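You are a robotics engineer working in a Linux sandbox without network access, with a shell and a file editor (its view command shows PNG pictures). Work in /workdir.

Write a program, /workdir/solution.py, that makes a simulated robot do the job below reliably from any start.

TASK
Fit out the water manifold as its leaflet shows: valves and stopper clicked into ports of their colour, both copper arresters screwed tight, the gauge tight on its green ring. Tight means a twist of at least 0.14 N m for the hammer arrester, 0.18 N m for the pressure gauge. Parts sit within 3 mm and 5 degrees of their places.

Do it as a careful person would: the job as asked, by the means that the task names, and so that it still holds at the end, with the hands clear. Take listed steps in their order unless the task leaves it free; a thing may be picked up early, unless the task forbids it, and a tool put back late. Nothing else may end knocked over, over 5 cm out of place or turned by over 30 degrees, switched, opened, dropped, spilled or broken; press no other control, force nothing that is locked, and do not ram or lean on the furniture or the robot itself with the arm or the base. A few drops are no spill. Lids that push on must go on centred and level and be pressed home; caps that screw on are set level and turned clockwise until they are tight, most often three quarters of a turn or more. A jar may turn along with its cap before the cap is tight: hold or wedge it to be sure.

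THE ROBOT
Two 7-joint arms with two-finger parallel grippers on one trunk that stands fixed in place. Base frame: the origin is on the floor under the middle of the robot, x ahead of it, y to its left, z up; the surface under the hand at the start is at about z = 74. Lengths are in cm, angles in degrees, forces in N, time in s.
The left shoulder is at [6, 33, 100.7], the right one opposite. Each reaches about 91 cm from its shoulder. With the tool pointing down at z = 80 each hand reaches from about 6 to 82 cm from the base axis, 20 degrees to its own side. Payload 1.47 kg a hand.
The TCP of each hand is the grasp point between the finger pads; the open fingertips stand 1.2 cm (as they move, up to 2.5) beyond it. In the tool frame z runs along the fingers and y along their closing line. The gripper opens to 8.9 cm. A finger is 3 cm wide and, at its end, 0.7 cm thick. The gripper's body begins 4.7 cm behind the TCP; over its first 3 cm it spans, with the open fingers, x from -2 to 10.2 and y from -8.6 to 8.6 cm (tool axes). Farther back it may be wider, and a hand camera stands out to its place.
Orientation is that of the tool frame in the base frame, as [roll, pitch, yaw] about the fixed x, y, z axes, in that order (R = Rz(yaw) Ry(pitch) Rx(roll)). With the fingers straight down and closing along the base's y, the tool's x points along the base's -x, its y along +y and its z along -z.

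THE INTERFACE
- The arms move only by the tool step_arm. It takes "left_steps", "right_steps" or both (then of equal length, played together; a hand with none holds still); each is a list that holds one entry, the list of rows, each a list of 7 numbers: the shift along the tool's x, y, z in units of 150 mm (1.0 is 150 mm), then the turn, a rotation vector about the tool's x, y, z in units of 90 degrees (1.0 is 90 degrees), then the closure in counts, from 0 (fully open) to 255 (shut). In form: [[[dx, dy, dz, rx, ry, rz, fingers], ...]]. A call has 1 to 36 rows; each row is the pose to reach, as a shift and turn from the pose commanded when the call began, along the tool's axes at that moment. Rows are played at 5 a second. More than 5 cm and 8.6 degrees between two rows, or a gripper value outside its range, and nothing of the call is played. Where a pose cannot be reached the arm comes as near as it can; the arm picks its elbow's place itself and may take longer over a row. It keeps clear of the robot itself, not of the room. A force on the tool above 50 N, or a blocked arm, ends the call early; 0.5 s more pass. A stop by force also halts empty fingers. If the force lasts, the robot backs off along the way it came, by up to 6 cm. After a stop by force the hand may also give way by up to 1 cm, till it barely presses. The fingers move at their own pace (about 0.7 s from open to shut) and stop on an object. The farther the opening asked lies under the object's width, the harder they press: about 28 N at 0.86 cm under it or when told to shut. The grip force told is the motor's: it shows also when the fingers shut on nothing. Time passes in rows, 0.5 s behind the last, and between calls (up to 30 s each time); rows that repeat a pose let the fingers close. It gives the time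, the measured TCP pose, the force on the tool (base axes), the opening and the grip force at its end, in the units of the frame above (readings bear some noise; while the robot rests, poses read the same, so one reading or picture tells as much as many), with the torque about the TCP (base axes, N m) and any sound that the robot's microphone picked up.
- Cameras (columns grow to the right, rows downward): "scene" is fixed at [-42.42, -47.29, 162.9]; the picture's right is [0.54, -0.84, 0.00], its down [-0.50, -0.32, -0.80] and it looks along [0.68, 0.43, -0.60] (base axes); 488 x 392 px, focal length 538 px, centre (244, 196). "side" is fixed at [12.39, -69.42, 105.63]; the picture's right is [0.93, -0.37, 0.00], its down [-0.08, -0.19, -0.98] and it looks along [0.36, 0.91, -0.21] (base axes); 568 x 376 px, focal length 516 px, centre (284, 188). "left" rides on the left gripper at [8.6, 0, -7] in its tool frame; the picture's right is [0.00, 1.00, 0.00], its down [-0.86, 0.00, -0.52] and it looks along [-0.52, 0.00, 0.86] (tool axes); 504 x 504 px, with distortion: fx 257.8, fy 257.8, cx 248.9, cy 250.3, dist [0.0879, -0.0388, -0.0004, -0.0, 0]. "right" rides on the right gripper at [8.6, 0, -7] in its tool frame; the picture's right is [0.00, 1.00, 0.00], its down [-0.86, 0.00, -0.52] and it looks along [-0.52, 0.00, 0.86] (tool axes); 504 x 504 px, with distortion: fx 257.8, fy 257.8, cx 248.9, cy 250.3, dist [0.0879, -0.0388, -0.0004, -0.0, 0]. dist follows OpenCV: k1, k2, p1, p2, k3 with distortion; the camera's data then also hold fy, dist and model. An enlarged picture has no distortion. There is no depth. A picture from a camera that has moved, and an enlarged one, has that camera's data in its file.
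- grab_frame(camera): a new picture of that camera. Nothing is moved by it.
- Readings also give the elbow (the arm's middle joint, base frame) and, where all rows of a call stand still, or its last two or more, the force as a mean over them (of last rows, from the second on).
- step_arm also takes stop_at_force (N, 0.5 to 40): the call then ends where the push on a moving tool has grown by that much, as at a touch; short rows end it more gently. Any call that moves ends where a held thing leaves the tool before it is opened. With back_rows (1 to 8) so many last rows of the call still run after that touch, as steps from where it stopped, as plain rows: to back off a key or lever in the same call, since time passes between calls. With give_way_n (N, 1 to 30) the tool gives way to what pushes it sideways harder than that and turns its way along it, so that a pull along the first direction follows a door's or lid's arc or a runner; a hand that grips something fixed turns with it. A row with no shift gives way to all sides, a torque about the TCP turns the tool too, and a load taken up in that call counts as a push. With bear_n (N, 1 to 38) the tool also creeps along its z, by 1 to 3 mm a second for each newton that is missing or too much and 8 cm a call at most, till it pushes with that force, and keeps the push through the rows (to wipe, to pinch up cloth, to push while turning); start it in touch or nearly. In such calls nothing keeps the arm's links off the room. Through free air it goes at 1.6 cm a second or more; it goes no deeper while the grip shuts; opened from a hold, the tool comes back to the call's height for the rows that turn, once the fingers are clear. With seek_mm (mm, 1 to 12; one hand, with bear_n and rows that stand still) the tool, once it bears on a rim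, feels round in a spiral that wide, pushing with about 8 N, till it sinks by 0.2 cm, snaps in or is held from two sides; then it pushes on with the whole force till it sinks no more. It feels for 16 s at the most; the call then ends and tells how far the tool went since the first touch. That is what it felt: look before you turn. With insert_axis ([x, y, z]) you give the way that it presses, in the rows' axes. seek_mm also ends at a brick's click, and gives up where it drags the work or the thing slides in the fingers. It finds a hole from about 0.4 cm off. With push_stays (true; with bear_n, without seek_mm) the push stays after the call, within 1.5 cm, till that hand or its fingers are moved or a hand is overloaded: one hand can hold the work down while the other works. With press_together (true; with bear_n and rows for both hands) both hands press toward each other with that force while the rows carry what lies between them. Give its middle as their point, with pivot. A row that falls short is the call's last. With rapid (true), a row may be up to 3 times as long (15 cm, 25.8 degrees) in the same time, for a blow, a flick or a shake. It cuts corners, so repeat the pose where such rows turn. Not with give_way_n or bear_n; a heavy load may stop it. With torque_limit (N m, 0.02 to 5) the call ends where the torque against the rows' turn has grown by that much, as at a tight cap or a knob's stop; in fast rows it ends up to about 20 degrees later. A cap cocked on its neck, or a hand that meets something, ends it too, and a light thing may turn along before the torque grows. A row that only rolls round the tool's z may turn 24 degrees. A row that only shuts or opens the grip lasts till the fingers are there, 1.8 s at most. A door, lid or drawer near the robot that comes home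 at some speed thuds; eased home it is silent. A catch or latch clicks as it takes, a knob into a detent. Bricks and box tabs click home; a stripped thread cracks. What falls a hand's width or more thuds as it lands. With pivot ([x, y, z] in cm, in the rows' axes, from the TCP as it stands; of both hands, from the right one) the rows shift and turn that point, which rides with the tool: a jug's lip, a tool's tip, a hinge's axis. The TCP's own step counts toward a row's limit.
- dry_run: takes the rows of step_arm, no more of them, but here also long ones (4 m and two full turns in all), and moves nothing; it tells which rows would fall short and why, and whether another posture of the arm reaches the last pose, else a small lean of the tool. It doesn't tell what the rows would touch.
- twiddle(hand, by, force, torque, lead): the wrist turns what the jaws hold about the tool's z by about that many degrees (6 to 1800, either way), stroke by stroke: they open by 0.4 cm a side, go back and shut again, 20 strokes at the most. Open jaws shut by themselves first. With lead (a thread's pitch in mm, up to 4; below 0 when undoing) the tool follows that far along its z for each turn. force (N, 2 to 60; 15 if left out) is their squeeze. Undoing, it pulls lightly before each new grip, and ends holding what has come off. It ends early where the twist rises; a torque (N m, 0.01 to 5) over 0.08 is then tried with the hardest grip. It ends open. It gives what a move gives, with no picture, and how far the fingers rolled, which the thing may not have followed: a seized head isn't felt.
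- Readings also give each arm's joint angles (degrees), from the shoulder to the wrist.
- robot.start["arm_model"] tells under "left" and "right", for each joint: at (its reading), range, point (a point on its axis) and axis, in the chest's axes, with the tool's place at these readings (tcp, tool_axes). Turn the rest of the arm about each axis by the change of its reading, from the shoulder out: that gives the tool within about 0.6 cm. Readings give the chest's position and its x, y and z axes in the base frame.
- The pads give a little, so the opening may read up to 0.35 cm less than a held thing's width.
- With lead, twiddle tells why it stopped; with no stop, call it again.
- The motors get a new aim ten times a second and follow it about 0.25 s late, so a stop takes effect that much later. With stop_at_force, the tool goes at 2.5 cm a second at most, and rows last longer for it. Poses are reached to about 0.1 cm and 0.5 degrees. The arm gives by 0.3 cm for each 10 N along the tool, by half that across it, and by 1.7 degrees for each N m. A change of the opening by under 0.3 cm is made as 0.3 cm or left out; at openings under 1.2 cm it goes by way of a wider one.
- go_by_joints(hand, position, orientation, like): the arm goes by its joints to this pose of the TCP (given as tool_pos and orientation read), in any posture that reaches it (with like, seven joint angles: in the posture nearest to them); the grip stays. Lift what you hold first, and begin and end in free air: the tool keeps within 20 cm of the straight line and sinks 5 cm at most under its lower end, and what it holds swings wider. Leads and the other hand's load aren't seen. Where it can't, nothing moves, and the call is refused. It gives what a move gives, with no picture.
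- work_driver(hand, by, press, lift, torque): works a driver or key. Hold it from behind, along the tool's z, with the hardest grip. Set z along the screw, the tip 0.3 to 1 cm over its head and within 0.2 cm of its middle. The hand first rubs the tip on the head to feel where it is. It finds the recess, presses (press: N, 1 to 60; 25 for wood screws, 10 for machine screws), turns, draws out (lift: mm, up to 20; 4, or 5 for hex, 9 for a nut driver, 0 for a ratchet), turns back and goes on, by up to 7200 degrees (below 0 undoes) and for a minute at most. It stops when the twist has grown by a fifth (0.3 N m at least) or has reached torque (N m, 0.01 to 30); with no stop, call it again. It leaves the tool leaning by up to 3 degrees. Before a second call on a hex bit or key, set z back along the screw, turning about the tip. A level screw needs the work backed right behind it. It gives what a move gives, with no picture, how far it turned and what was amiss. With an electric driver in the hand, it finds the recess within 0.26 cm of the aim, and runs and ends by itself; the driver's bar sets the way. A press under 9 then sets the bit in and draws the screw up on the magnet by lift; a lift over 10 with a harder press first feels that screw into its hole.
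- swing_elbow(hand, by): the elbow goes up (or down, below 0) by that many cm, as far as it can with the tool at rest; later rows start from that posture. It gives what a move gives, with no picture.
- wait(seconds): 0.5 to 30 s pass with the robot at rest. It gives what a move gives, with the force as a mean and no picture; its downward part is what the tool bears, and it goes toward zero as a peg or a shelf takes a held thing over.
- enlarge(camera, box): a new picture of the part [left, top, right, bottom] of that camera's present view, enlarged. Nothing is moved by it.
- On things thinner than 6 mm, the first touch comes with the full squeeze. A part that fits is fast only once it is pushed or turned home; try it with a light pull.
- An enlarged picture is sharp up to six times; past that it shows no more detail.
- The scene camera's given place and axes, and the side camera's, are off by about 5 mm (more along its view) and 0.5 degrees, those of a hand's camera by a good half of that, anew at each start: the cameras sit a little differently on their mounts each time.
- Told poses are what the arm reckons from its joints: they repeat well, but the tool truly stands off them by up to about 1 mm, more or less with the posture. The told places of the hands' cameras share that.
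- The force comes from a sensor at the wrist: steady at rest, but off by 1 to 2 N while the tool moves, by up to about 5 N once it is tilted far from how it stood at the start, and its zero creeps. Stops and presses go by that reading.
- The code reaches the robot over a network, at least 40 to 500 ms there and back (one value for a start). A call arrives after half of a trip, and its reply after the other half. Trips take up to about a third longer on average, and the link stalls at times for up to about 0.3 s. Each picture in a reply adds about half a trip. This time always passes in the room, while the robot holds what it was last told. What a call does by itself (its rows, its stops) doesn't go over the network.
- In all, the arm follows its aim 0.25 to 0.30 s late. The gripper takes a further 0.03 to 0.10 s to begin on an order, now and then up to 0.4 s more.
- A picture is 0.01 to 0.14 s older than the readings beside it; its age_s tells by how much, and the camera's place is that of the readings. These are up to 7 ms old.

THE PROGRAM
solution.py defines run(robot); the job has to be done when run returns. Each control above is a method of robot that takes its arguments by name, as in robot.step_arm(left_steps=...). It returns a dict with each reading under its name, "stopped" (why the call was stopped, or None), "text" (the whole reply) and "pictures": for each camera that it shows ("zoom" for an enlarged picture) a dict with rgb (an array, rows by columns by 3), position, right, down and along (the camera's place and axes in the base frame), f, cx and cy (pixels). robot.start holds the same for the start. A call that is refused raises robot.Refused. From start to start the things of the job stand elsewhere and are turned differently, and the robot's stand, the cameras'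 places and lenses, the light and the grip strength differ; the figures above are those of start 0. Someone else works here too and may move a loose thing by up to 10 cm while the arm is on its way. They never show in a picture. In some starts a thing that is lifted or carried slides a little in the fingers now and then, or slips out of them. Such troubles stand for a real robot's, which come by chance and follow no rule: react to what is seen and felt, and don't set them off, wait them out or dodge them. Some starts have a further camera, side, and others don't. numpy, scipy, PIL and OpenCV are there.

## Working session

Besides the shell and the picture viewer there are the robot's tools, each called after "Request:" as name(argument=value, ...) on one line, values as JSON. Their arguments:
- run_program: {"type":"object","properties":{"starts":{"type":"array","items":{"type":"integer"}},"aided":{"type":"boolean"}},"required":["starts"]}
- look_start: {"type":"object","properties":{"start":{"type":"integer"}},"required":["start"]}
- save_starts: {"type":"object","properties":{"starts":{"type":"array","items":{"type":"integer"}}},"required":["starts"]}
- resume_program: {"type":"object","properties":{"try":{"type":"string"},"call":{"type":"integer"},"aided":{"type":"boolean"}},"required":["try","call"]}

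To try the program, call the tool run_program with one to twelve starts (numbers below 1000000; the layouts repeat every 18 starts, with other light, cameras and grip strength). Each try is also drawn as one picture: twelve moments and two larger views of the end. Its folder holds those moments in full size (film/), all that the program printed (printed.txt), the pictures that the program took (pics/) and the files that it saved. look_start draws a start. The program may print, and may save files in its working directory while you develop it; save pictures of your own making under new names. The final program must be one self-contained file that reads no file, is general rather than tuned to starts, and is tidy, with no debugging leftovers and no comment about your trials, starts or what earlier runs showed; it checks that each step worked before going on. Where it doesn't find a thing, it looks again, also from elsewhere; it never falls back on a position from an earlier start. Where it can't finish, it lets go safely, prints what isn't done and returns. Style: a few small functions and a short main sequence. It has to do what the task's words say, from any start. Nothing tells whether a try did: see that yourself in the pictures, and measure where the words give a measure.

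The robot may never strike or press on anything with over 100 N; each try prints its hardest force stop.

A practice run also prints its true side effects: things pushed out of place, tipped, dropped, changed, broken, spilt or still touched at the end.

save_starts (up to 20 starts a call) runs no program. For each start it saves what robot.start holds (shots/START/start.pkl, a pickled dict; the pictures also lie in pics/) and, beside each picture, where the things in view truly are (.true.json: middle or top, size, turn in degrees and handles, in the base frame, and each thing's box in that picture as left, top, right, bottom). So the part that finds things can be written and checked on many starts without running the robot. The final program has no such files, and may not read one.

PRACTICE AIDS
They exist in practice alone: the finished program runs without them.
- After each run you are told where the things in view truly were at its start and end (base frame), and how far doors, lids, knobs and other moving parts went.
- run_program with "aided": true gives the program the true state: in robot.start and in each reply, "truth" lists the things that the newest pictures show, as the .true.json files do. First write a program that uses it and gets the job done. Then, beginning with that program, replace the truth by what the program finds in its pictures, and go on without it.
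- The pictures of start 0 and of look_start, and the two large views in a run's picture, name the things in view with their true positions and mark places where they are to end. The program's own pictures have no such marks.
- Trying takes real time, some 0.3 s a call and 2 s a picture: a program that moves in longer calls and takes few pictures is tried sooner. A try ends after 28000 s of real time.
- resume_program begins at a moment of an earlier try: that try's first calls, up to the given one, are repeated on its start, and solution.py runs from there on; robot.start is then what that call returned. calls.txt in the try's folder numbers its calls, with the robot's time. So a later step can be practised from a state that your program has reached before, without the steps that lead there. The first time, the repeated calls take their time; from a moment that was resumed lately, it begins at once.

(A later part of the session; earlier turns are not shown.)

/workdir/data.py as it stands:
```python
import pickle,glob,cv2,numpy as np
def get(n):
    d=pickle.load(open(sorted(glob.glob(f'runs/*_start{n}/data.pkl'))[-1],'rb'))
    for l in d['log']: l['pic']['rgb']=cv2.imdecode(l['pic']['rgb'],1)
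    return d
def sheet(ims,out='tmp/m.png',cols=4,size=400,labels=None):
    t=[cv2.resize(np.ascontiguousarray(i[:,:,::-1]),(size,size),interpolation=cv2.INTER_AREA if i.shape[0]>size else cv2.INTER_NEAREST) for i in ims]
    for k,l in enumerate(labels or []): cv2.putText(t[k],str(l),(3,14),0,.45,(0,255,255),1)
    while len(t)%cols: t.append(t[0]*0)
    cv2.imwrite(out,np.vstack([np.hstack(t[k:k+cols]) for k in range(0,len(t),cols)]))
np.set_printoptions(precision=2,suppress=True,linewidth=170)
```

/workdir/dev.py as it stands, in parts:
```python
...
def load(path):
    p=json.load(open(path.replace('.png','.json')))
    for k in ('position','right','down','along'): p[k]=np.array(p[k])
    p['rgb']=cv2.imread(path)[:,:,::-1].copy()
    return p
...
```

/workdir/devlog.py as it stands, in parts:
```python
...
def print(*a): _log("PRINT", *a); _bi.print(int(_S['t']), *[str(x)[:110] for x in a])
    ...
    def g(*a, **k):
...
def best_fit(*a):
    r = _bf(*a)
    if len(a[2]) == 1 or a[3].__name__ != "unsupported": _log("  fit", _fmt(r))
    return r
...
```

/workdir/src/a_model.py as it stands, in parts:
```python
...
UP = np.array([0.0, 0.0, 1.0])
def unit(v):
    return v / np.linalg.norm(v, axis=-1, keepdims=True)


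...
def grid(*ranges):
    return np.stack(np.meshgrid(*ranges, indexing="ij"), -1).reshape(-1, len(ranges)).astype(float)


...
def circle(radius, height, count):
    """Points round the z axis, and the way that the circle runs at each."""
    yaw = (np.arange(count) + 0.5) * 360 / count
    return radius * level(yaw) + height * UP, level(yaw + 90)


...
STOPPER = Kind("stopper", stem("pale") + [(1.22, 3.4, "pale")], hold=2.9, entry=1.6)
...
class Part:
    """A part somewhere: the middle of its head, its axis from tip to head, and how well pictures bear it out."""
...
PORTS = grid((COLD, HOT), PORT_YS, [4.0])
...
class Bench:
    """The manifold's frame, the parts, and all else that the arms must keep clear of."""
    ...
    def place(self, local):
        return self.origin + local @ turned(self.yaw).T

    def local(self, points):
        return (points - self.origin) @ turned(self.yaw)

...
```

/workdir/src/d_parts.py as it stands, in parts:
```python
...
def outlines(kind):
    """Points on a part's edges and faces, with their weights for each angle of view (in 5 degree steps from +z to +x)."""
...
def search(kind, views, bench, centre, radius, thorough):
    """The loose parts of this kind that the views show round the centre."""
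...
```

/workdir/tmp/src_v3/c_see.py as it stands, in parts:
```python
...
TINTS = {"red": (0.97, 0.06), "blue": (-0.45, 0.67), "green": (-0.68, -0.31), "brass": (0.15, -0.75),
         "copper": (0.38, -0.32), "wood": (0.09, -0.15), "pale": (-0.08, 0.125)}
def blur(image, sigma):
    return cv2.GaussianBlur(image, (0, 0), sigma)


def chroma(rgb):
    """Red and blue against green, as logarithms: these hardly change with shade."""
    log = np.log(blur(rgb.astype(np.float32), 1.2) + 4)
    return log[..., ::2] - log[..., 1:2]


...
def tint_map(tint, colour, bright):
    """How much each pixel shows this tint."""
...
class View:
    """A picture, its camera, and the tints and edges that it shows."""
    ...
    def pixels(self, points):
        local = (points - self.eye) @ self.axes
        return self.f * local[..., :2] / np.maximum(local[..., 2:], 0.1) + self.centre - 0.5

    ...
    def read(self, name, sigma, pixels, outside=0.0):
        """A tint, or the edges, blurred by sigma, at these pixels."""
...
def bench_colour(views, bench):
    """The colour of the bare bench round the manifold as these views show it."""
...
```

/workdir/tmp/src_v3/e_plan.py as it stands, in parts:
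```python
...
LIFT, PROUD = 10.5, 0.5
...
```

```bash
cd /workdir; cat > rl.py <<'EOF'
"""loader for real runs"""
from data import *
import re,json,os,sys,time
exec(''.join(open(f).read() for f in sorted(glob.glob('src/[a-z]_*.py'))))
if os.environ.get('PATCH'): exec(open(os.environ['PATCH']).read())
nums=lambda s:np.array([float(x) for x in re.findall(r'-?\d+\.?\d*(?:e-?\d+)?',s)])
class Run:
    def __init__(s,name):
        s.name=name; s.lines=open(f'runs/{name}/log.txt').read().split('\n')
        s.F=sorted(glob.glob(f'runs/{name}/pics/*_zoom.png'),key=lambda f:int(re.findall(r'(\d+)_zoom',f)[0]))
        o=nums([l for l in s.lines if '= origin' in l][0].split('origin')[1]); s.b=Bench(); s.b.origin=o[:3]; s.b.yaw=o[3]; s.err=dict(left=o[4:10],right=o[10:16])
        s.side={int(m[1]):m[2] for l in s.lines if (m:=re.search(r'pic(\d+) (left|right)',l))}
        k0=[i for i,l in enumerate(s.lines) if 'measure' in l][0]; k1=[i for i,l in enumerate(s.lines) if '= origin' in l][0]
        cal=s.pics(k0,k1); s.col={}
        for h in ('left','right'): s.col[h]=bench_colour([View(s.pic(n),np.zeros(2),s.err[h]) for n in cal if s.side[n]==h],s.b)
    def pics(s,a,b): return [int(m[1]) for l in s.lines[a:b] if (m:=re.search(r'pic(\d+) (left|right)',l))]
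    def pic(s,n):
        d=json.load(open(s.F[n-1][:-3]+'json')); d['rgb']=cv2.imread(s.F[n-1])[:,:,::-1].copy(); return d
    def view(s,n): return View(s.pic(n),s.col[s.side[n]],s.err[s.side[n]])
    def calls(s,pat):
        """(line, pictures, result line) of each logged call matching pat"""
        out=[]; ind=lambda l:len(l[7:])-len(l[7:].lstrip())
        for i,l in enumerate(s.lines):
            if re.search(pat,l):
                j=i+1
                while j<len(s.lines) and ind(s.lines[j])>ind(l): j+=1
                out.append((l,s.pics(i,j),s.lines[j] if j<len(s.lines) else ''))
        return out
def draw(v,parts,col=(255,0,255)):
    im=v.rgb.copy()
    for p in parts:
        p.kind.outlines=p.kind.outlines or outlines(p.kind); pts,runs,ew=p.kind.outlines[:3]
        t=unit(v.eye-p.head); sd=unit(np.cross(p.axis,t)+1e-9); fr=np.stack([np.cross(sd,p.axis),sd,p.axis],-1); a=int(round(np.degrees(np.arccos(np.clip(p.axis@t,-1,1)))/5))
        for x,y in v.pixels(pts@fr.T+p.head)[ew[a]>0]: cv2.circle(im,(int(x),int(y)),2,col,-1)
    return im
EOF
cat > s1.py <<'EOF'
from rl import *
D=[]
for name in sorted(os.listdir('runs')):
    if name<'020' : continue
    try: r=Run(name)
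    except Exception as e: print(name,e); continue
    for l,p,res in r.calls(r'(look_closely|seated) +<stopper'):
        v=nums(l.split('<stopper')[1]); print(name,p,l.split()[1],v[:7],v[7:10],'|',re.sub(' +',' ',res)[6:110])
EOF
python s1.py | cut -c1-230
```

```text
020_start19 [48, 49] look_closely [-5.41 31.51  1.31  0.95 -0.32  0.02  0.61] [-0.11  0.    0.08] |  = <stopper [-5.45 31.48 1.29] [ 0.94 -0.33 -0.01] 0.66 err[-0.15 -0.02 0.08] tilt91/90> (0.7s)
020_start19 [55, 56] look_closely [-16.93 -29.97   1.29   0.5    0.87   0.     1.  ] [-0.33  0.3   0.17] |  = <stopper [-16.53 -30.2 1.17] [ 0.51 0.86 -0. ] 0.73 err[0.07 0.07 0.06] tilt90/90> (0.7s)
020_start21 [49, 50] look_closely [-11.29 -21.24   1.22   0.87  -0.5    0.01   0.66] [-0.13 -0.07  0.06] |  = <stopper [-11.22 -21.12 1.12] [ 0.87 -0.49 -0.01] 0.77 err[-0.06 0.05 -0.02] tilt91/90> (1.2s)
020_start22 [47, 48] look_closely [-9.75 20.22  1.24  0.98  0.21 -0.    0.73] [-0.05 -0.06  0.01] |  = <stopper [-9.76 20.22 1.23] [0.98 0.21 0. ] 0.80 err[-0.06 -0.06 0.01] tilt90/90> (1.1s)
020_start22 [54, 55] look_closely [-10.97 -29.95   1.39   1.    -0.     0.     1.  ] [-0.13  0.53  0.27] |  = <stopper [-10.87 -30.61 1.23] [ 1. -0.03 0.03] 0.75 err[-0.03 -0.1 0.09] tilt88/90> (0.7s)
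020_start23 [56, 57] look_closely [-23.75  -5.32   1.24   0.99   0.13   0.05   0.66] [ 0.01 -0.02  0.  ] |  = <stopper [-23.73 -5.32 1.32] [0.99 0.17 0.03] 0.74 err[ 0.03 -0.05 0.09] tilt88/90> (0.7s)
020_start24 [60, 61] look_closely [-25.18 -18.55   1.35  -0.64   0.75   0.15   0.66] [-0.04  0.15  0.03] |  = <stopper [-25.19 -18.63 1.21] [-0.64 0.77 0.05] 0.68 err[-0.05 0.06 -0.03] tilt87/90> (0.9s)
021_start18 [49, 50] look_closely [-1.83 31.68  1.27  0.94 -0.35 -0.01  0.64] [-0.07  0.03 -0.03] |  #214 go_b l [-14.01 26. 19.63] [-180.0, -15.2, 59.8] w8.9 dq1 
021_start18 [53, 54] look_closely [-1.84 31.65  1.25  0.94 -0.35 -0.    0.57] [-0.08  0.   -0.05] |  = <stopper [-1.86 31.64 1.28] [ 0.94 -0.34 -0.01] 0.66 err[-0.1 -0.01 -0.01] tilt91/90> (1.0s)
021_start18 [60, 61] look_closely [  0.99 -28.     1.27   0.5    0.86   0.     1.  ] [ 0.3  -0.21  0.06] |  = <stopper [ 0.58 -27.75 1.27] [0.48 0.87 0.03] 0.74 err[-0.1 0.03 0.04] tilt88/90> (0.7s)
021_start19 [55, 56] look_closely [-5.38 31.56  1.22  0.95 -0.32  0.    0.62] [-0.09  0.06  0.02] |  = <stopper [-5.41 31.48 1.23] [ 0.95 -0.33 0.01] 0.67 err[-0.12 -0.01 0.03] tilt89/90> (0.8s)
021_start21 [53, 54] look_closely [-11.07 -21.21   1.23   0.88  -0.48   0.02   0.8 ] [-0.02 -0.01  0.07] |  = <stopper [-11.13 -21.22 1.15] [ 0.87 -0.49 -0. ] 0.78 err[-0.08 -0. -0. ] tilt90/90> (1.3s)
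021_start21 [60, 61] look_closely [-14.79 -25.91   1.29   0.99  -0.09   0.07   0.63] [-0.04 -0.11  0.08] |  = <stopper [-14.84 -25.95 1.08] [ 1. -0.07 0. ] 0.65 err[-0.1 -0.16 -0.07] tilt90/90> (1.2s)
021_start22 [47, 48] look_closely [-9.61 20.23  1.25  0.97  0.22  0.07  0.69] [ 0.05 -0.09 -0.02] |  = <stopper [-9.65 20.28 1.28] [0.98 0.21 0.03] 0.76 err[-0.01 -0.04 0.03] tilt88/90> (1.0s)
021_start24 [63, 64] look_closely [-25.14 -18.59   1.29  -0.64   0.76   0.06   0.65] [-0.03  0.11  0.04] |  = <stopper [-25.15 -18.64 1.24] [-0.64 0.77 0.02] 0.68 err[-0.04 0.06 0.02] tilt89/90> (0.8s)
022_start20 [46, 47] look_closely [-25.87  12.72   1.31   0.79   0.62   0.03   0.71] [0.02 0.03 0.09] |  = <stopper [-25.88 12.69 1.24] [0.79 0.62 0.02] 0.69 err[0. 0.01 0.02] tilt89/90> (0.8s)
022_start23 [59, 60] look_closely [-23.81  -5.32   1.23   0.99   0.17  -0.     0.69] [-0.05 -0.05  0.04] |  = <stopper [-23.74 -5.32 1.28] [0.98 0.17 0.04] 0.75 err[ 0.03 -0.05 0.06] tilt88/90> (1.0s)
022_start25 [55, 56] look_closely [-17.55 -23.22   1.29  -0.93   0.36   0.07   0.59] [-0.09 -0.07  0.05] |  = <stopper [-17.41 -23.23 1.26] [-0.94 0.34 0.03] 0.75 err[ 0.06 -0.06 0.05] tilt88/90> (1.2s)
022_start26 [44, 45] look_closely [-9.63 29.04  1.37 -0.84 -0.53  0.08  0.63] [-0.1  -0.13  0.1 ] |  = <stopper [-9.58 29.13 1.35] [-0.86 -0.51 -0. ] 0.74 err[-0.03 -0.06 0.14] tilt90/90> (0.8s)
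022_start27 [60, 61] look_closely [-24.23   6.8    1.24   0.99  -0.15   0.03   0.68] [-0.04  0.08 -0.03] |  = <stopper [-24.24 6.79 1.29] [ 0.98 -0.18 0.03] 0.74 err[-0.04 0.08 0.01] tilt88/90> (0.8s)
022_start27 [63, 64] look_closely [-6.97 26.01  1.35 -0.26 -0.97  0.    1.  ] [ 0.41 -0.08  0.19] |  #246 go_b l [-6.85 25.79 21.69] [-179.8, 0.2, -60.1] w8.87 dq1 
022_start27 [67, 68] look_closely [-7.53 26.15  1.25 -0.26 -0.96  0.05  0.6 ] [-0.14  0.06  0.06] |  look_closely <stopper [-6.86 16.83 2.35] [-0.67 0.03 0.74] 0.54 err[ 0.85 -10.04 0.61] tilt42/90> False
022_start27 [69, 70] look_closely [-6.86 16.83  2.35 -0.67  0.03  0.74  0.54] [  0.85 -10.04   0.61] |  #258 go_b l [-16.3 25.97 21.51] [179.9, -0.3, -59.8] w8.87 dq1 
022_start27 [73, 74] look_closely [-7.48 26.24  1.22 -0.27 -0.96 -0.02  0.54] [-0.09  0.15  0.08] |  = <stopper [-7.53 26.2 1.23] [-0.26 -0.96 0.01] 0.60 err[-0.14 0.11 0.07] tilt90/90> (0.7s)
022_start28 [48, 49] look_closely [-17.5   25.8    1.28   0.9    0.43   0.03   0.6 ] [0.28 0.13 0.05] |  = <stopper [-17.77 25.7 1.23] [0.91 0.42 0.04] 0.80 err[ 0.01 0.03 -0.01] tilt88/90> (1.6s)
022_start29 [42, 43] look_closely [-26.35  17.07   1.22  -0.07  -1.     0.01   0.72] [ 0.05 -0.01  0.08] |  = <stopper [-26.35 17.05 1.2 ] [-0.06 -1. 0.01] 0.76 err[ 0.04 -0.03 0.05] tilt90/90> (0.9s)
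022_start34 [50, 51] look_closely [-20.96  25.48   1.25   0.68   0.73   0.01   0.67] [ 0.01 -0.03  0.03] |  = <stopper [-21.02 25.5 1.24] [0.66 0.75 0.04] 0.71 err[-0.02 -0.03 0.01] tilt88/90> (0.9s)
022_start34 [53, 54] look_closely [-10.93  27.98   1.29  -0.26  -0.97  -0.     1.  ] [-0.44  0.09  0.18] |  = <stopper [-10.39 27.85 1.2 ] [-0.25 -0.97 0. ] 0.64 err[ 0.1 -0.03 0.09] tilt90/90> (0.8s)
023_start30 [78, 79] look_closely [-7.37 17.23  1.75 -0.9  -0.01  0.44  0.5 ] [15.28 43.22  0.15] |  look_closely <stopper [-29.73 -24.37 2.49] [ 0.48 -0.25 0.84] 0.50 err[-7.98 1.72 0.58] tilt33/90> Fals
023_start30 [80, 81] look_closely [-29.73 -24.37   2.49   0.48  -0.25   0.84   0.5 ] [-7.98  1.72  0.58] |  scan [ 3.11 -2.09 20.68] False
023_start30 [112, 113] look_closely [-21.72 -24.88   2.32   0.21   0.64   0.74   0.54] [0.24 0.55 0.49] |  = <stopper [-21.18 -25.7 1.32] [0.96 0.28 0.05] 0.67 err[0.19 0.01 0.04] tilt87/90> (0.9s)
023_start30 [115, 116] seated [3.4  2.95 6.49 0.   0.   1.   1.  ] [ 0.01  0.08 -0.25] |  = False (0.4s)
023_start33 [138, 139] look_closely [ 6.89 -7.93  2.6  -0.01  0.    1.    0.54] [ 32.44 -13.74   0.59] |  look_closely <stopper [-6.74 17.19 2.45] [-0.53 0.18 0.83] 0.54 err[19.22 11.25 0.58] tilt34/90> False
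023_start33 [140, 141] look_closely [-6.74 17.19  2.45 -0.53  0.18  0.83  0.54] [19.22 11.25  0.58] |  look_closely <stopper [ 6.54 17.4 2.46] [-0.32 0.45 0.83] 0.53 err[32.34 11.25 0.58] tilt34/90> False
023_start33 [142, 143] look_closely [ 6.54 17.4   2.46 -0.32  0.45  0.83  0.53] [32.34 11.25  0.58] |  = <stopper [ 6.53 15.9 2.56] [-0.27 0.33 0.9 ] 0.61 err[32.29 9.84 0.63] tilt25/90> (1.3s)
023_start33 [144, 145] seated [3.4  2.95 6.49 0.   0.   1.   1.  ] [28.94 -2.85  4.48] |  = False (0.4s)
023_start33 [146, 147] look_closely [ 3.39  2.95  4.81  0.   -0.1   0.99  0.65] [28.94 -2.78  2.81] |  look_closely <stopper [-3.53 8.36 5.03] [ 0.28 -0.3 0.91] 0.52 err[21.8 2.8 3.09] tilt24/90> False
023_start33 [148, 149] look_closely [-3.53  8.36  5.03  0.28 -0.3   0.91  0.52] [21.8   2.8   3.09] |  look_closely <stopper [-3.46 13.37 5.14] [0.33 0.24 0.91] 0.50 err[21.83 7.38 3.2 ] tilt24/90> False
023_start33 [150, 151] look_closely [-3.46 13.37  5.14  0.33  0.24  0.91  0.5 ] [21.83  7.38  3.2 ] |  look_closely <stopper [-25.28 6.53 1.22] [ 0.4 0.92 -0. ] 0.64 err[-0.05 0.01 0. ] tilt90/90> False
023_start33 [152, 153] look_closely [-25.28   6.53   1.22   0.4    0.92  -0.     0.64] [-0.05  0.01  0.  ] |  = <stopper [-25.25 6.52 1.16] [0.42 0.91 0.01] 0.74 err[-0.03 -0. -0.06] tilt89/90> (1.0s)
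023_start33 [155, 156] look_closely [-8.97 27.99  1.3  -0.97 -0.26  0.01  1.  ] [ 0.14 -0.41  0.17] |  = <stopper [-9.07 28.45 1.25] [-0.97 -0.24 0.04] 0.67 err[0.04 0.04 0.11] tilt88/90> (0.8s)
023_start33 [158, 159] seated [3.4  2.95 6.49 0.   0.   1.   1.  ] [ 0.04  0.05 -0.22] |  = False (0.4s)
023_start33 [160, 161] look_closely [ 3.14  3.34  7.26  0.07 -0.17  0.98  0.6 ] [-0.27  0.58  0.57] |  look_closely <stopper [12.96 13.74 2.71] [0.09 0.09 0.99] 0.53 err[ 9.53 10.76 -3.99] tilt8/0> False
023_start33 [162, 163] look_closely [12.96 13.74  2.71  0.09  0.09  0.99  0.53] [ 9.53 10.76 -3.99] |  look_closely <stopper [ 6.53 15.9 2.56] [-0.27 0.33 0.9 ] 0.61 err[ 3.39 12.74 -4.07] tilt25/0> False
023_start33 [164, 165] look_closely [ 6.53 15.9   2.56 -0.27  0.33  0.9   0.61] [ 3.39 12.74 -4.07] |  scan [ 6.53 15.9 2.56] False
023_start33 [176, 177] look_closely [-7.49 16.79  1.38 -0.97 -0.09  0.21  0.48] [-10.08  13.96  -4.7 ] |  scan [ 7. -14. 1.3] False
023_start33 [182, 183] look_closely [ 6.61 17.47  2.5  -0.28  0.43  0.86  0.53] [ 3.47 14.23 -4.09] |  scan [ -7. -14. 1.3] False
023_start35 [79, 80] look_closely [-6.32 17.13  2.55  0.41  0.16  0.9   0.57] [18.54 15.25  0.68] |  look_closely <stopper [-7.47 0.08 1.31] [-1. 0.01 0.07] 0.48 err[18.55 -1.69 0.09] tilt86/90> False
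023_start35 [81, 82] look_closely [-7.47  0.08  1.31 -1.    0.01  0.07  0.48] [18.55 -1.69  0.09] |  look_closely <stopper [-26.17 1.8 1.74] [-0.89 -0.07 0.44] 0.58 err[-0.23 0.04 0.22] tilt64/90> False
023_start35 [83, 84] look_closely [-26.17   1.8    1.74  -0.89  -0.07   0.44   0.58] [-0.23  0.04  0.22] |  = <stopper [-25.98 1.7 1.24] [-0.99 -0.13 0.04] 0.73 err[ 0.03 -0. 0.04] tilt88/90> (1.1s)
023_start37 [79, 80] look_closely [-5.12 31.4   1.27  0.93 -0.36  0.04  0.52] [-0.07 -0.15  0.03] |  scan [ 3.08 -2.31 20.35] False
023_start37 [103, 104] look_closely [-5.14 31.5   1.27  0.95 -0.32 -0.02  0.52] [-0.1  -0.08  0.08] |  scan [ 7. -42. 1.3] False
023_start37 [127, 128, 129] look_closely [ 6.56 -6.21  1.84  0.09  0.88  0.46  0.49] [ 12.55 -38.65   0.27] |  scan [ 7. -14. 1.3] True
023_start37 [133, 134, 135] look_closely [  7.14 -14.2    1.26  -0.11   0.99   0.02   0.52] [ 13.35 -46.72   0.04] |  look_closely <stopper [ 7.13 -10.28 1.24] [ 0.06 -1. 0. ] 0.49 err[ 13.18 -41.23 0.04] tilt90/90> True
023_start37 [136, 137, 138] look_closely [  7.13 -10.28   1.24   0.06  -1.     0.     0.49] [ 13.18 -41.23   0.04] |  look_closely <stopper [ 7.23 -14.36 1.28] [-0.21 0.98 0.06] 0.53 err[ 13.52 -46.87 0.02] tilt86/90> Tru
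023_start37 [139] look_closely [  7.23 -14.36   1.28  -0.21   0.98   0.06   0.53] [ 13.52 -46.87   0.02] |  PRINT GAVE UP stopper picture cap
023_start40 [67, 68] look_closely [-9.74 20.21  1.24  0.98  0.2   0.02  0.57] [0.02 0.01 0.03] |  = <stopper [-9.77 20.24 1.25] [ 0.98 0.2 -0. ] 0.78 err[-0.01 0.03 0.05] tilt90/90> (1.3s)
023_start45 [117, 118] look_closely [-3.29 13.35  5.03  0.21 -0.25  0.94  0.54] [21.61  6.71  3.03] |  PRINT red valve, attempt 1: there is no way to grip the red valve
023_start45 [123, 124] look_closely [ 3.3   3.01  4.83 -0.11 -0.06  0.99  0.59] [28.42 -3.79  2.8 ] |  PRINT red valve, attempt 2: there is no way to grip the red valve
023_start45 [131, 132] look_closely [-3.69  8.42  2.6  -0.06 -0.32  0.95  0.52] [21.41  1.84  0.6 ] |  look_closely <stopper [-6.09 0.9 2.61] [-0.19 0.27 0.94] 0.48 err[19.09 -6.15 0.61] tilt19/90> False
023_start45 [133, 134] look_closely [-6.09  0.9   2.61 -0.19  0.27  0.94  0.48] [19.09 -6.15  0.61] |  look_closely <stopper [-24.18 6.71 1.28] [ 0.98 -0.18 0.03] 0.68 err[0.09 0.06 0. ] tilt88/90> False
023_start45 [135, 136] look_closely [-24.18   6.71   1.28   0.98  -0.18   0.03   0.68] [0.09 0.06 0.  ] |  = <stopper [-24.24 6.67 1.28] [ 0.98 -0.19 0.04] 0.78 err[ 0.03 0.03 -0.01] tilt88/90> (1.1s)
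023_start45 [138, 139] seated [3.4  2.95 6.49 0.   0.   1.   1.  ] [ 13.94 -12.4    4.45] |  = False (0.5s)
023_start45 [140, 141] look_closely [ 3.42  3.04  4.95 -0.17 -0.11  0.98  0.61] [ 13.99 -12.13   3.03] |  scan [3.42 3.04 4.95] False
023_start45 [148, 149] look_closely [-9.58 15.03  1.32  0.97 -0.2   0.13  0.67] [ 0.12 -0.04  0.07] |  = <stopper [-9.62 15.03 1.2 ] [ 0.98 -0.2 0.01] 0.67 err[ 0.07 -0.04 0.04] tilt89/90> (1.6s)
023_start45 [151, 152] look_closely [-7.04 25.98  1.28 -0.26 -0.97  0.    1.  ] [-0.05 -0.18  0.13] |  scan [-7.04 25.98 1.28] False
023_start45 [155, 156] look_closely [-6.89 26.14  1.21 -0.25 -0.97  0.    0.54] [ 0.1  -0.03  0.06] |  scan [-7. 14. 1.3] False
023_start45 [161, 162] look_closely [-6.93 26.1   1.28 -0.22 -0.97  0.08  0.5 ] [ 0.04 -0.06  0.06] |  = <stopper [-6.92 26.17 1.23] [-0.24 -0.97 0.03] 0.59 err[0.07 0.01 0.05] tilt88/90> (0.8s)
023_start45 [164, 165] seated [3.4  2.95 6.49 0.   0.   1.   1.  ] [-7.66 -1.8   4.55] |  = False (0.4s)
023_start45 [166, 167] look_closely [ 3.36  2.85  4.91  0.08 -0.12  0.99  0.7 ] [-7.76 -1.81  2.97] |  scan [3.36 2.85 4.91] False
023_start45 [170, 171] look_closely [10.84  5.03  2.5  -0.42 -0.39  0.82  0.53] [0.12 0.57 0.7 ] |  scan [7. 0. 1.3] False
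023_start52 [137, 138] look_closely [ 3.17  2.91  5.25  0.26 -0.36  0.9   0.57] [ 24.69 -21.53   3.38] |  look_closely <stopper [6.46 5.97 2.59] [ 0.08 -0.38 0.92] 0.57 err[ 28.11 -18.44 0.7 ] tilt23/90> False
023_start52 [139, 140] look_closely [ 6.46  5.97  2.59  0.08 -0.38  0.92  0.57] [ 28.11 -18.44   0.7 ] |  look_closely <stopper [-3.25 13.5 4.94] [-0.3 -0.08 0.95] 0.55 err[ 18.66 -11.2 3.02] tilt18/90> False
023_start52 [141, 142] look_closely [-3.25 13.5   4.94 -0.3  -0.08  0.95  0.55] [ 18.66 -11.2    3.02] |  look_closely <stopper [ 6.95 -4.98 1.25] [0.06 1. 0.02] 0.54 err[ 28.66 -30.48 0.07] tilt89/90> False
023_start52 [143, 144] look_closely [ 6.95 -4.98  1.25  0.06  1.    0.02  0.54] [ 28.66 -30.48   0.07] |  scan [ -3.07 -18.38 19.64] False
023_start52 [147, 148] look_closely [ 7.33 17.05  1.22 -0.12  0.99 -0.    0.54] [29.08 -8.44  0.06] |  look_closely <stopper [-3.58 8.01 3.05] [0.09 0.08 0.99] 0.53 err[ 18.05 -16.82 1.1 ] tilt7/90> False
023_start52 [149, 150] look_closely [-3.58  8.01  3.05  0.09  0.08  0.99  0.53] [ 18.05 -16.82   1.1 ] |  look_closely <stopper [0.32 3.8 2.61] [ 0.21 -0.03 0.98] 0.51 err[ 21.88 -20.92 0.68] tilt12/90> False
023_start52 [151, 152] look_closely [ 0.32  3.8   2.61  0.21 -0.03  0.98  0.51] [ 21.88 -20.92   0.68] |  look_closely <stopper [ 6.34 -9.4 2.53] [-0.04 -0.58 0.81] 0.51 err[ 28.16 -33.66 0.73] tilt36/90> Fals
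023_start52 [153, 154] look_closely [ 6.34 -9.4   2.53 -0.04 -0.58  0.81  0.51] [ 28.16 -33.66   0.73] |  scan [ -7. -14. 1.3] False
023_start52 [157, 158] look_closely [-0.27 -9.55  1.24  0.2  -0.98  0.01  0.5 ] [ 21.36 -33.52   0.07] |  look_closely <stopper [ 5.88 -15.89 2.12] [-0.75 0.22 0.63] 0.49 err[ 28.28 -40.78 0.46] tilt51/90> Fal
023_start52 [159, 160] look_closely [  5.88 -15.89   2.12  -0.75   0.22   0.63   0.49] [ 28.28 -40.78   0.46] |  look_closely <stopper [ 0.48 -6.28 2.54] [0.03 0.04 1. ] 0.49 err[ 22.23 -31.05 0.59] tilt3/90> False
023_start52 [161, 162] look_closely [ 0.48 -6.28  2.54  0.03  0.04  1.    0.49] [ 22.23 -31.05   0.59] |  look_closely <stopper [ 0.47 -2.33 2.51] [-0.01 -0. 1. ] 0.49 err[ 22.23 -27.07 0.56] tilt1/90> False
023_start52 [163, 164] look_closely [ 0.47 -2.33  2.51 -0.01 -0.    1.    0.49] [ 22.23 -27.07   0.56] |  scan [ -7. -28. 1.3] False
023_start52 [167, 168] look_closely [6.48 0.53 2.58 0.08 0.41 0.91 0.49] [ 28.16 -24.51   0.7 ] |  look_closely <stopper [-21.01 25.4 1.27] [0.67 0.74 0.07] 0.59 err[ 0.08 -0.03 0.05] tilt86/90> False
023_start52 [169, 170] look_closely [-21.01  25.4    1.27   0.67   0.74   0.07   0.59] [ 0.08 -0.03  0.05] |  = <stopper [-21.07 25.45 1.22] [0.67 0.74 0.03] 0.69 err[0.02 0.02 0.03] tilt88/90> (1.0s)
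023_start52 [172, 173] look_closely [-10.92  27.98   1.27  -0.26  -0.97   0.     1.  ] [-0.5   0.05  0.21] |  look_closely <stopper [-14.21 -23.02 1.31] [ 0.01 -0.36 -0.93] 0.49 err[ -3.77 -51.45 0.98] tilt159/90>
023_start52 [174, 175] look_closely [-14.21 -23.02   1.31   0.01  -0.36  -0.93   0.49] [ -3.77 -51.45   0.98] |  scan [-10.92 27.98 1.27] False
023_start52 [178, 179] look_closely [-10.45  27.92   1.18  -0.28  -0.96   0.01   0.58] [-0.03 -0.02  0.11] |  scan [-10.45 27.92 1.18] False
023_start52 [182, 183] look_closely [-10.47  27.84   1.19  -0.26  -0.97   0.02   0.59] [-0.06 -0.09  0.11] |  = <stopper [-10.5 27.93 1.19] [-0.27 -0.96 0.03] 0.60 err[-0.08 -0.01 0.11] tilt88/90> (1.0s)
023_start52 [185, 186] seated [3.4  2.95 6.49 0.   0.   1.   1.  ] [10.92  2.92  3.84] |  = False (0.5s)
023_start52 [187, 188] look_closely [ 3.45  2.93  4.9   0.24 -0.09  0.97  0.64] [10.79  2.97  2.27] |  scan [3.45 2.93 4.9 ] False
023_start52 [197] look_closely [-8.2   0.01  1.78 -0.99 -0.13 -0.01  0.59] [ 0.12  0.03 -0.07] |  PRINT GAVE UP stopper picture cap
```

```bash
cd /workdir; cat > s2.py <<'EOF'
from rl import *
C=[('023_start37',79),('023_start37',80),('022_start27',67),('023_start45',155),('023_start30',115),('023_start45',166)]
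a=[];b=[];c=[]
for name,n in C:
    r=Run(name); v=r.view(n); h=v.rgb.shape[0]; crop=lambda im:im[h//4:-h//4,h//4:-h//4]
    a.append(crop(np.clip(v.rgb.astype(float)*170/np.percentile(v.rgb,90),0,255).astype(np.uint8)))
    t=tint_map('pale',*v.colours); b.append(crop(np.dstack([t*255]*3).astype(np.uint8)))
    e=np.linalg.norm(v.edges,axis=2); c.append(crop(np.dstack([e*255]*3).astype(np.uint8)))
    print(name,n,v.rgb.shape,v.f,np.median(v.rgb.reshape(-1,3),0))
sheet(a+b+c,cols=6,size=250)
EOF
python s2.py
```

```text
023_start37 79 (504, 504, 3) 833.7 [55. 52. 45.]
023_start37 80 (504, 504, 3) 776.5 [87. 78. 65.]
022_start27 67 (504, 504, 3) 833.7 [132. 119.  99.]
023_start45 155 (504, 504, 3) 794.2 [121. 106.  84.]
023_start30 115 (504, 504, 3) 934.2 [41. 36. 34.]
023_start45 166 (504, 504, 3) 853.5 [65. 55. 50.]
```

View /workdir/tmp/m.png

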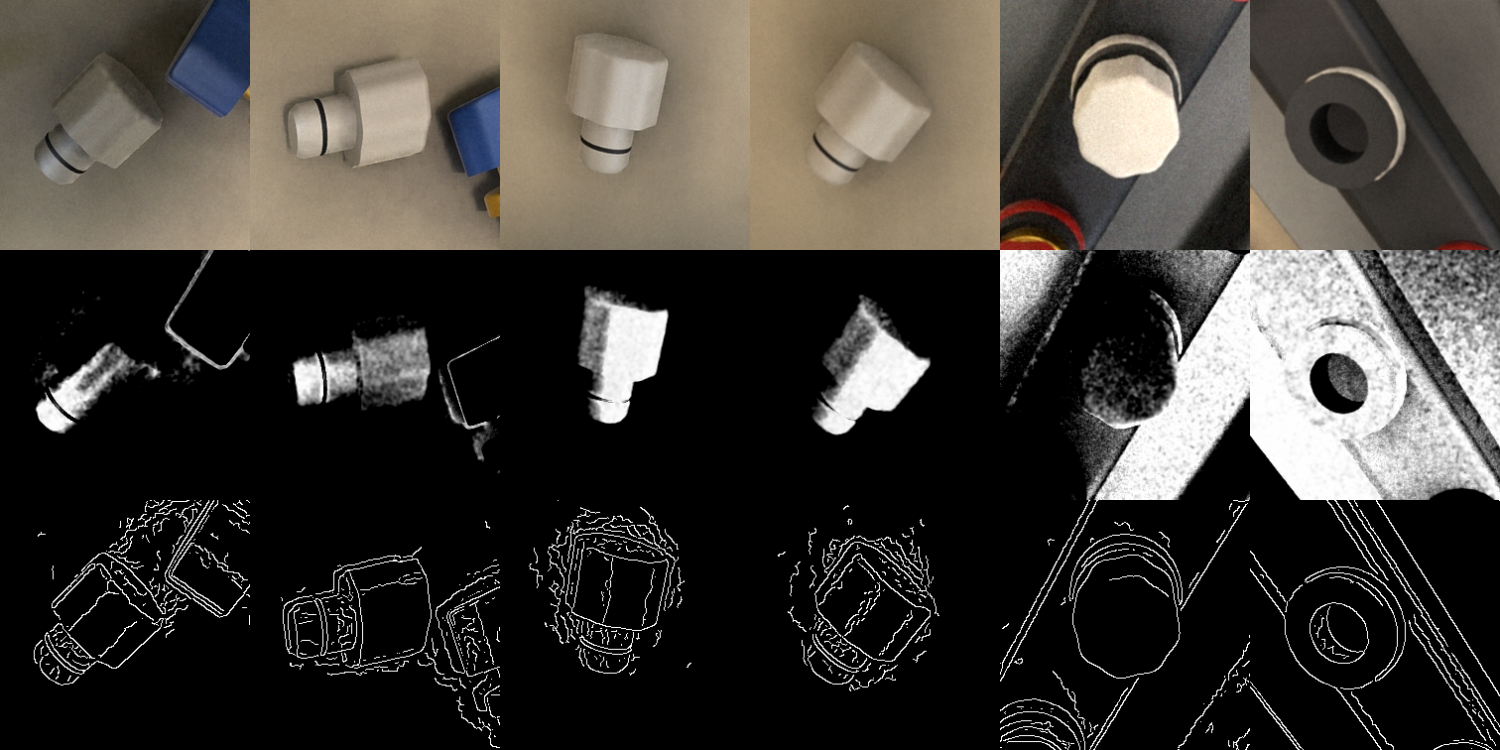

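```bash
cd /workdir; cat > s1.py <<'EOF'
"""collects stopper cases -> tmp/stop.pkl"""
from rl import *
D=[]
for name in sorted(os.listdir('runs')):
    if name<'020' : continue
    r=Run(name)
    for l,p,res in r.calls(r'(look_closely|seated) +<stopper'):
        v=nums(l.split('<stopper')[1])
        if len(p)<2: continue
        kind='seat' if 'seated' in l else 'look'
        head,axis,err=r.b.place(v[:3]),unit(v[3:6]),v[7:10]
        if '= <stopper' in res and np.linalg.norm(err)<1: w=nums(res.split('<stopper')[1]); head,axis,err=r.b.place(w[:3]),unit(w[3:6]),w[7:10]
        true=np.linalg.norm(err)<1
        D.append(dict(name=name,pics=p[:2],kind=kind,true=true,head=head-(err if true else 0),axis=axis))
pickle.dump(D,open('tmp/stop.pkl','wb')); print(len(D),sum(d['true'] for d in D))
EOF
python s1.py; cat > s3.py <<'EOF'
from rl import *
import functools
R=functools.lru_cache(None)(Run)
D=pickle.load(open('tmp/stop.pkl','rb'))
a,b_=TINTS['pale']; M=np.array([[a,-b_],[b_,a]])/(a*a+b_*b_)
def feats(v,col):
    c=chroma(v.rgb)-np.float32(col); L=np.log(blur(v.rgb.astype(np.float32).mean(2),1.2)+4)
    return np.dstack([v.colours[0]@M,c@M,L-np.percentile(L,90)])
def at(f,v,pts):
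    p=v.pixels(pts); p=p[((p>0)&(p<503)).all(1)].astype(int); return f[p[:,1],p[:,0]]
S=[];B=[];P=[];BAR=[]
for d in D:
    r=R(d['name'])
    for n in d['pics']:
        v=r.view(n); f=feats(v,r.col[r.side[n]])
        if d['true']:
            t=unit(v.eye-d['head']); side=unit(np.cross(t,[.3,.5,.1])); up=np.cross(t,side); g=grid(*[np.linspace(-.6,.6,5)]*2)
            s=at(f,v,d['head']+g[:,:1]*side+g[:,1:]*up); S.append(np.median(s,0))
            if d['kind']=='look':
                ring=circle(2.8,0,24)[0]+[*d['head'][:2],r.b.origin[2]]; B.append(np.median(at(f,v,ring),0))
            if np.median(s,0)[0]<.45: print(d['name'],n,d['kind'],np.median(s,0),B[-1])
        p=at(f,v,r.b.place(grid([0,-7.4,7.4],[-14,-11,0.3,5.5,10.8],[.8]))); q=at(f,v,r.b.place(grid([-3.4,3.4],[-5,0.3,5.5,10.8],[4])))
        if len(p)>3: P.append(np.median(p,0))
        if len(q)>2: BAR.append(np.median(q,0))
for nm,X in (('stopper',S),('bench',B),('plate',P),('bar',BAR)): print(nm,len(X)); print(np.percentile(X,[2,15,50,85,98],axis=0).T)
EOF
python s3.py
```

```text
90 47
022_start27 64 look [ 0.3  -0.1   0.62 -0.1  -0.04] [ 0.03 -0.01  0.32 -0.01 -0.1 ]
022_start27 68 look [ 0.34 -0.11  0.65 -0.11 -0.03] [ 0.04 -0.01  0.34 -0.   -0.1 ]
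022_start27 73 look [ 0.37 -0.11  0.64 -0.1  -0.03] [ 0.03 -0.02  0.32  0.   -0.14]
023_start30 115 seat [ 0.32 -0.02  0.86 -0.02  0.3 ] [-0.   -0.    0.26  0.05 -0.15]
023_start30 116 seat [ 0.18 -0.02  0.77 -0.07  0.33] [-0.   -0.    0.26  0.05 -0.15]
023_start33 159 seat [ 0.17 -0.01  0.78 -0.13  0.44] [ 0.17  0.02  0.81  0.08 -0.23]
023_start33 160 look [ 0.22 -0.01  0.77 -0.13  0.46] [ 0.42 -0.02  0.91 -0.14 -0.4 ]
023_start37 79 look [ 0.36  0.01  0.77  0.13 -0.4 ] [ 0.12 -0.    0.47  0.12 -0.6 ]
023_start37 80 look [ 0.44 -0.06  0.61 -0.03  0.1 ] [-0.02  0.    0.17  0.04 -0.16]
023_start37 103 look [ 0.35  0.02  0.77  0.13 -0.42] [ 0.17 -0.03  0.53  0.08 -0.56]
023_start37 104 look [ 0.45 -0.07  0.62 -0.05  0.1 ] [-0.01 -0.01  0.18  0.03 -0.16]
023_start45 151 look [ 0.39 -0.12  0.66 -0.15  0.01] [ 0.01 -0.    0.25 -0.03 -0.16]
023_start45 152 look [ 0.34 -0.12  0.61 -0.16  0.02] [ 0.02 -0.02  0.27 -0.05 -0.08]
023_start45 156 look [ 0.36 -0.12  0.65 -0.16  0.  ] [ 0.03 -0.01  0.29 -0.05 -0.09]
023_start45 161 look [ 0.43 -0.09  0.77 -0.03 -0.29] [ 0.09  0.01  0.43  0.06 -0.34]
023_start52 172 look [ 0.39 -0.07  0.71 -0.06  0.08] [ 0.05 -0.02  0.33 -0.01 -0.18]
023_start52 179 look [ 0.35 -0.01  0.75  0.07 -0.19] [ 0.13  0.02  0.53  0.09 -0.23]
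023_start52 183 look [ 0.35 -0.01  0.75  0.08 -0.18] [ 0.14  0.01  0.53  0.09 -0.23]
stopper 94
[[ 0.21  0.39  0.69  0.87  1.25]
 [-0.14 -0.12 -0.08 -0.03  0.02]
 [ 0.61  0.71  0.96  1.27  1.78]
 [-0.16 -0.11 -0.06  0.01  0.13]
 [-0.4  -0.08  0.08  0.2   0.35]]
bench 90
[[-0.05 -0.02  0.03  0.18  0.56]
 [-0.04 -0.02  0.    0.03  0.09]
 [ 0.01  0.17  0.34  0.72  1.13]
 [-0.11 -0.03  0.04  0.11  0.2 ]
 [-0.57 -0.35 -0.18 -0.11 -0.07]]
plate 47
[[-1.36  0.52  0.77  0.94  1.05]
 [-0.11 -0.08 -0.04  0.    0.1 ]
 [-0.78  1.04  1.13  1.21  1.44]
 [-0.2  -0.17 -0.12 -0.05  0.05]
 [-0.74 -0.66 -0.4  -0.17 -0.12]]
bar 40
[[ 0.4   0.52  0.74  1.03  1.14]
 [-0.28 -0.21 -0.15 -0.1  -0.01]
 [ 1.03  1.14  1.3   1.48  1.6 ]
 [-0.39 -0.31 -0.25 -0.17 -0.12]
 [-1.16 -0.97 -0.74 -0.52 -0.41]]
```

```bash
cd /workdir; cp -r src tmp/src_v4; cat > tmp/pA.py <<'EOF'
def balanced(rgb, bench_colour):
    colour, bright = chroma(rgb) - np.float32(bench_colour), np.clip(rgb.max(2) / np.float32(20) - 1, 0, 1)
    light = np.log(blur(rgb.mean(2, np.float32), 1.2) + 4)
    features = np.dstack([colour, light - np.percentile(light, 90).astype(np.float32)])
    benchlike = (bright * np.exp(-(colour ** 2).sum(2) / 0.01))[..., None]
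    wide = lambda image: cv2.resize(blur(image[::8, ::8], 10), rgb.shape[1::-1]).reshape(image.shape)
    features -= wide(features * benchlike) / (wide(benchlike) + float(os.environ.get('FL',0.08)))
    return features[..., :2], features[..., 2], bright
TINTS['pale']=(-0.04, 0.075)
def tint_map(tint, colour, light, bright):
    a, b = TINTS[tint]
    size = float(np.hypot(a, b))
    along, across = np.moveaxis(colour @ np.float32([[a, -b], [b, a]]) / size ** 2, 2, 0)
    strength = np.clip(4 * along - 1.3, 0, 1) * np.clip(6 - 2 * along, 0, 1)
    if tint == 'pale':
        strength = np.clip(3 * along - 0.9, 0, 1) * np.clip(5 - along, 0, 1) * np.clip(1.3 + 5 * light, 0, 1)
    return bright * strength * np.exp(-(across / (0.35 * np.maximum(along, 0.1) + 0.03 / size)) ** 2)
EOF
cat > s2.py <<'EOF'
from rl import *
C=[('023_start37',79),('023_start37',80),('023_start45',155),('023_start30',115),('023_start45',166),('023_start52',157),('023_start52',197),('023_start33',138),('023_start33',162),('023_start45',170),('022_start27',69),('022_start20',12)]
a=[];b=[]
for name,n in C:
    r=Run(name); v=r.view(n)
    a.append(np.clip(v.rgb.astype(float)*170/np.percentile(v.rgb,90),0,255).astype(np.uint8))
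    t=tint_map('pale',*v.colours); b.append(np.dstack([t*255]*3).astype(np.uint8))
sheet(a[:6]+b[:6]+a[6:]+b[6:],cols=6,size=230)
EOF
PATCH=tmp/pA.py python s2.py
```

```text
(no output)
```

View /workdir/tmp/m.png

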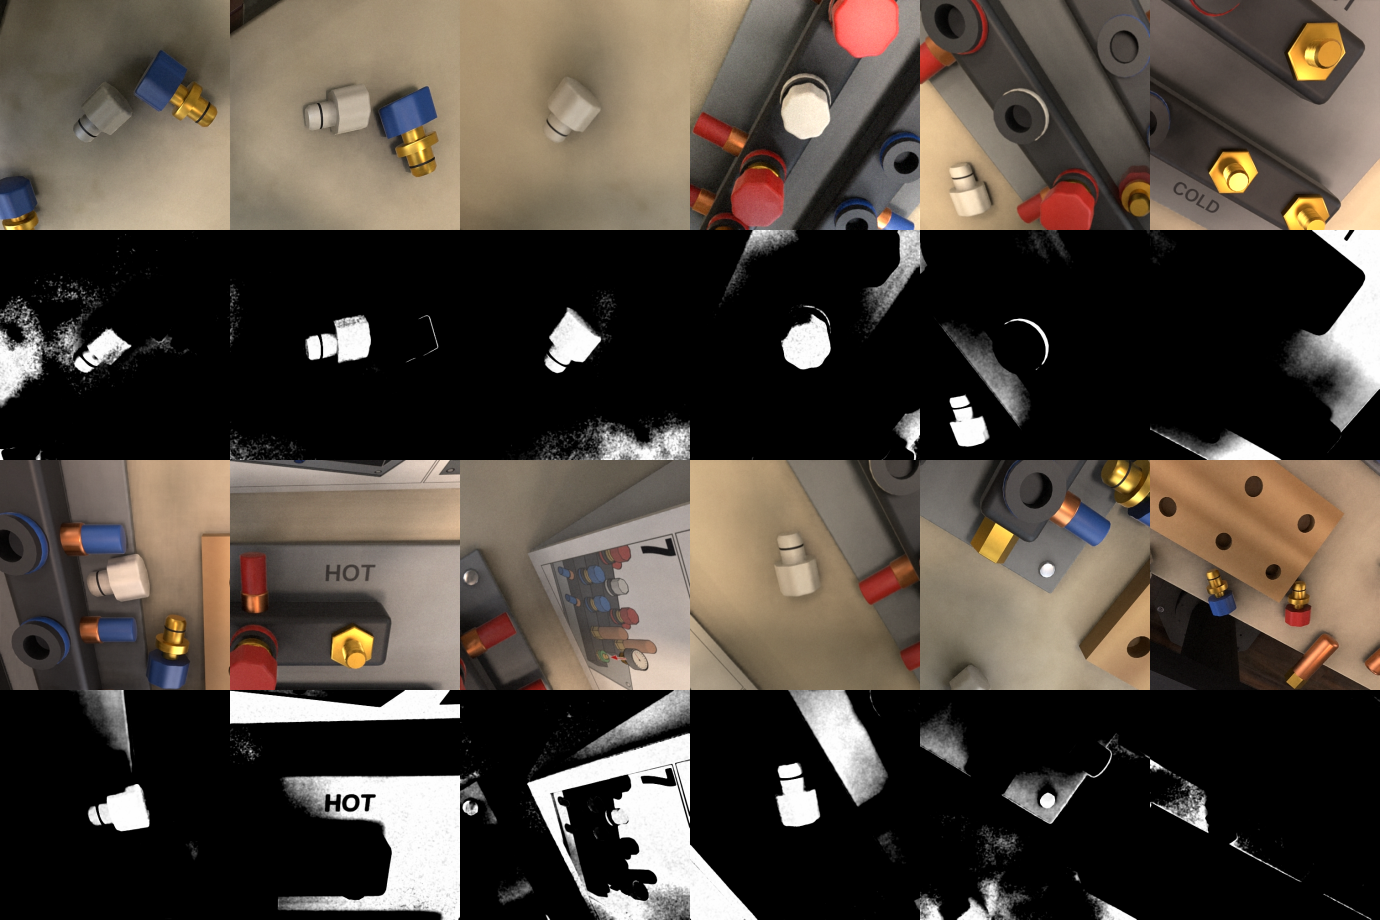

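```bash
cd /workdir; cat > s4.py <<'EOF'
from rl import *
import functools
R=functools.lru_cache(None)(Run)
D=pickle.load(open('tmp/stop.pkl','rb')); T=[];P=[];P2=[];E=[];SE=[]
for d in D:
    r=R(d['name']); vs=[r.view(n) for n in d['pics']]
    if d['kind']=='seat':
        g=Part(STOPPER,r.b.place(PORTS[5])+STOPPER.middle*UP,UP); poses=np.array([np.r_[g.head+up*UP,UP] for up in (0,PROUD,1.6)])
        s=best_fit(STOPPER,poses,vs,lambda h,a:0.1*(1-a[:,2])); SE.append((d['true'],round(float(s.score),2),(s.head-g.head).round(1).tolist())); continue
    ps=search(STOPPER,vs,r.b,d['head'],6,False)
    t=[p for p in ps if d['true'] and np.linalg.norm(p.head-d['head'])<1]
    if d['true']: T.append(max([p.score for p in t],default=0)); E+=[np.linalg.norm(p.head-d['head']) for p in t[:1]]
    ph=[p for p in search(STOPPER,vs,r.b,d['head'],6,True) if np.linalg.norm(p.head-d['head'])>2 or not d['true']]
    P+=[(round(float(p.score),2),d['name'][2:],d['pics'][0],r.b.local(p.head).round().tolist()) for p in ph]
print('true',np.sort(T)[:14],np.median(T),'err',np.percentile(E,[50,90,100])); print('seat',SE)
print('phantoms',len(P),sum(p[0]>.55 for p in P),sorted(P)[::-1][:10])
EOF
(time python s4.py) 2>&1 | grep -v -E "^$|user|sys" & (PATCH=tmp/pA.py python s4.py > tmp/o.txt); wait; cat tmp/o.txt
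```

```text
true [0.   0.   0.   0.   0.   0.   0.   0.54 0.54 0.56 0.57 0.58 0.59 0.6 ] 0.6827636213617985 err [0.1  0.18 0.2 ]
seat [(np.True_, 0.34, [-0.5, 0.8, -1.3]), (np.False_, 0.64, [0.0, -0.0, -1.7]), (np.True_, 0.6, [-0.3, 0.4, 0.8]), (np.False_, 0.6, [-0.1, 0.0, -0.8]), (np.False_, 0.69, [-0.1, -0.0, -1.6]), (np.False_, 0.65, [0.1, 0.1, -1.5])]
phantoms 241 75 [(0.66, '3_start37', 136, [7.0, -8.0, 3.0]), (0.64, '3_start52', 153, [6.0, -7.0, 7.0]), (0.64, '3_start52', 151, [3.0, 3.0, 6.0]), (0.63, '3_start37', 136, [7.0, -6.0, 3.0]), (0.63, '3_start37', 136, [6.0, -6.0, 4.0]), (0.62, '3_start52', 174, [-13.0, -23.0, 3.0]), (0.62, '3_start33', 162, [7.0, 15.0, 3.0]), (0.61, '3_start52', 153, [7.0, -5.0, 3.0]), (0.61, '3_start52', 149, [-3.0, 8.0, 7.0]), (0.61, '3_start52', 141, [-3.0, 13.0, 7.0])]
real	2m7.624s
true [0.   0.   0.57 0.59 0.61 0.62 0.65 0.65 0.65 0.65 0.66 0.66 0.67 0.67] 0.7286806658087441 err [0.1  0.18 0.25]
seat [(np.True_, 0.82, [0.0, -0.0, 0.0]), (np.False_, 0.23, [-0.7, 0.4, -0.8]), (np.True_, 0.85, [-0.1, 0.0, 0.0]), (np.False_, 0.43, [0.1, 0.1, -0.9]), (np.False_, 0.46, [0.5, -0.4, 0.5]), (np.False_, 0.46, [0.1, 0.1, -1.1])]
phantoms 24 6 [(0.62, '3_start52', 174, [-13.0, -23.0, 3.0]), (0.61, '3_start52', 174, [-12.0, -21.0, 3.0]), (0.61, '1_start21', 60, [-20.0, -24.0, 3.0]), (0.6, '3_start52', 174, [-12.0, -21.0, 3.0]), (0.59, '3_start52', 174, [-13.0, -23.0, 4.0]), (0.59, '3_start33', 152, [-25.0, 8.0, 4.0]), (0.54, '3_start33', 162, [17.0, 12.0, 3.0]), (0.52, '3_start52', 163, [1.0, -7.0, 3.0]), (0.52, '1_start21', 60, [-19.0, -24.0, 4.0]), (0.51, '3_start52', 163, [1.0, -5.0, 3.0])]
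```

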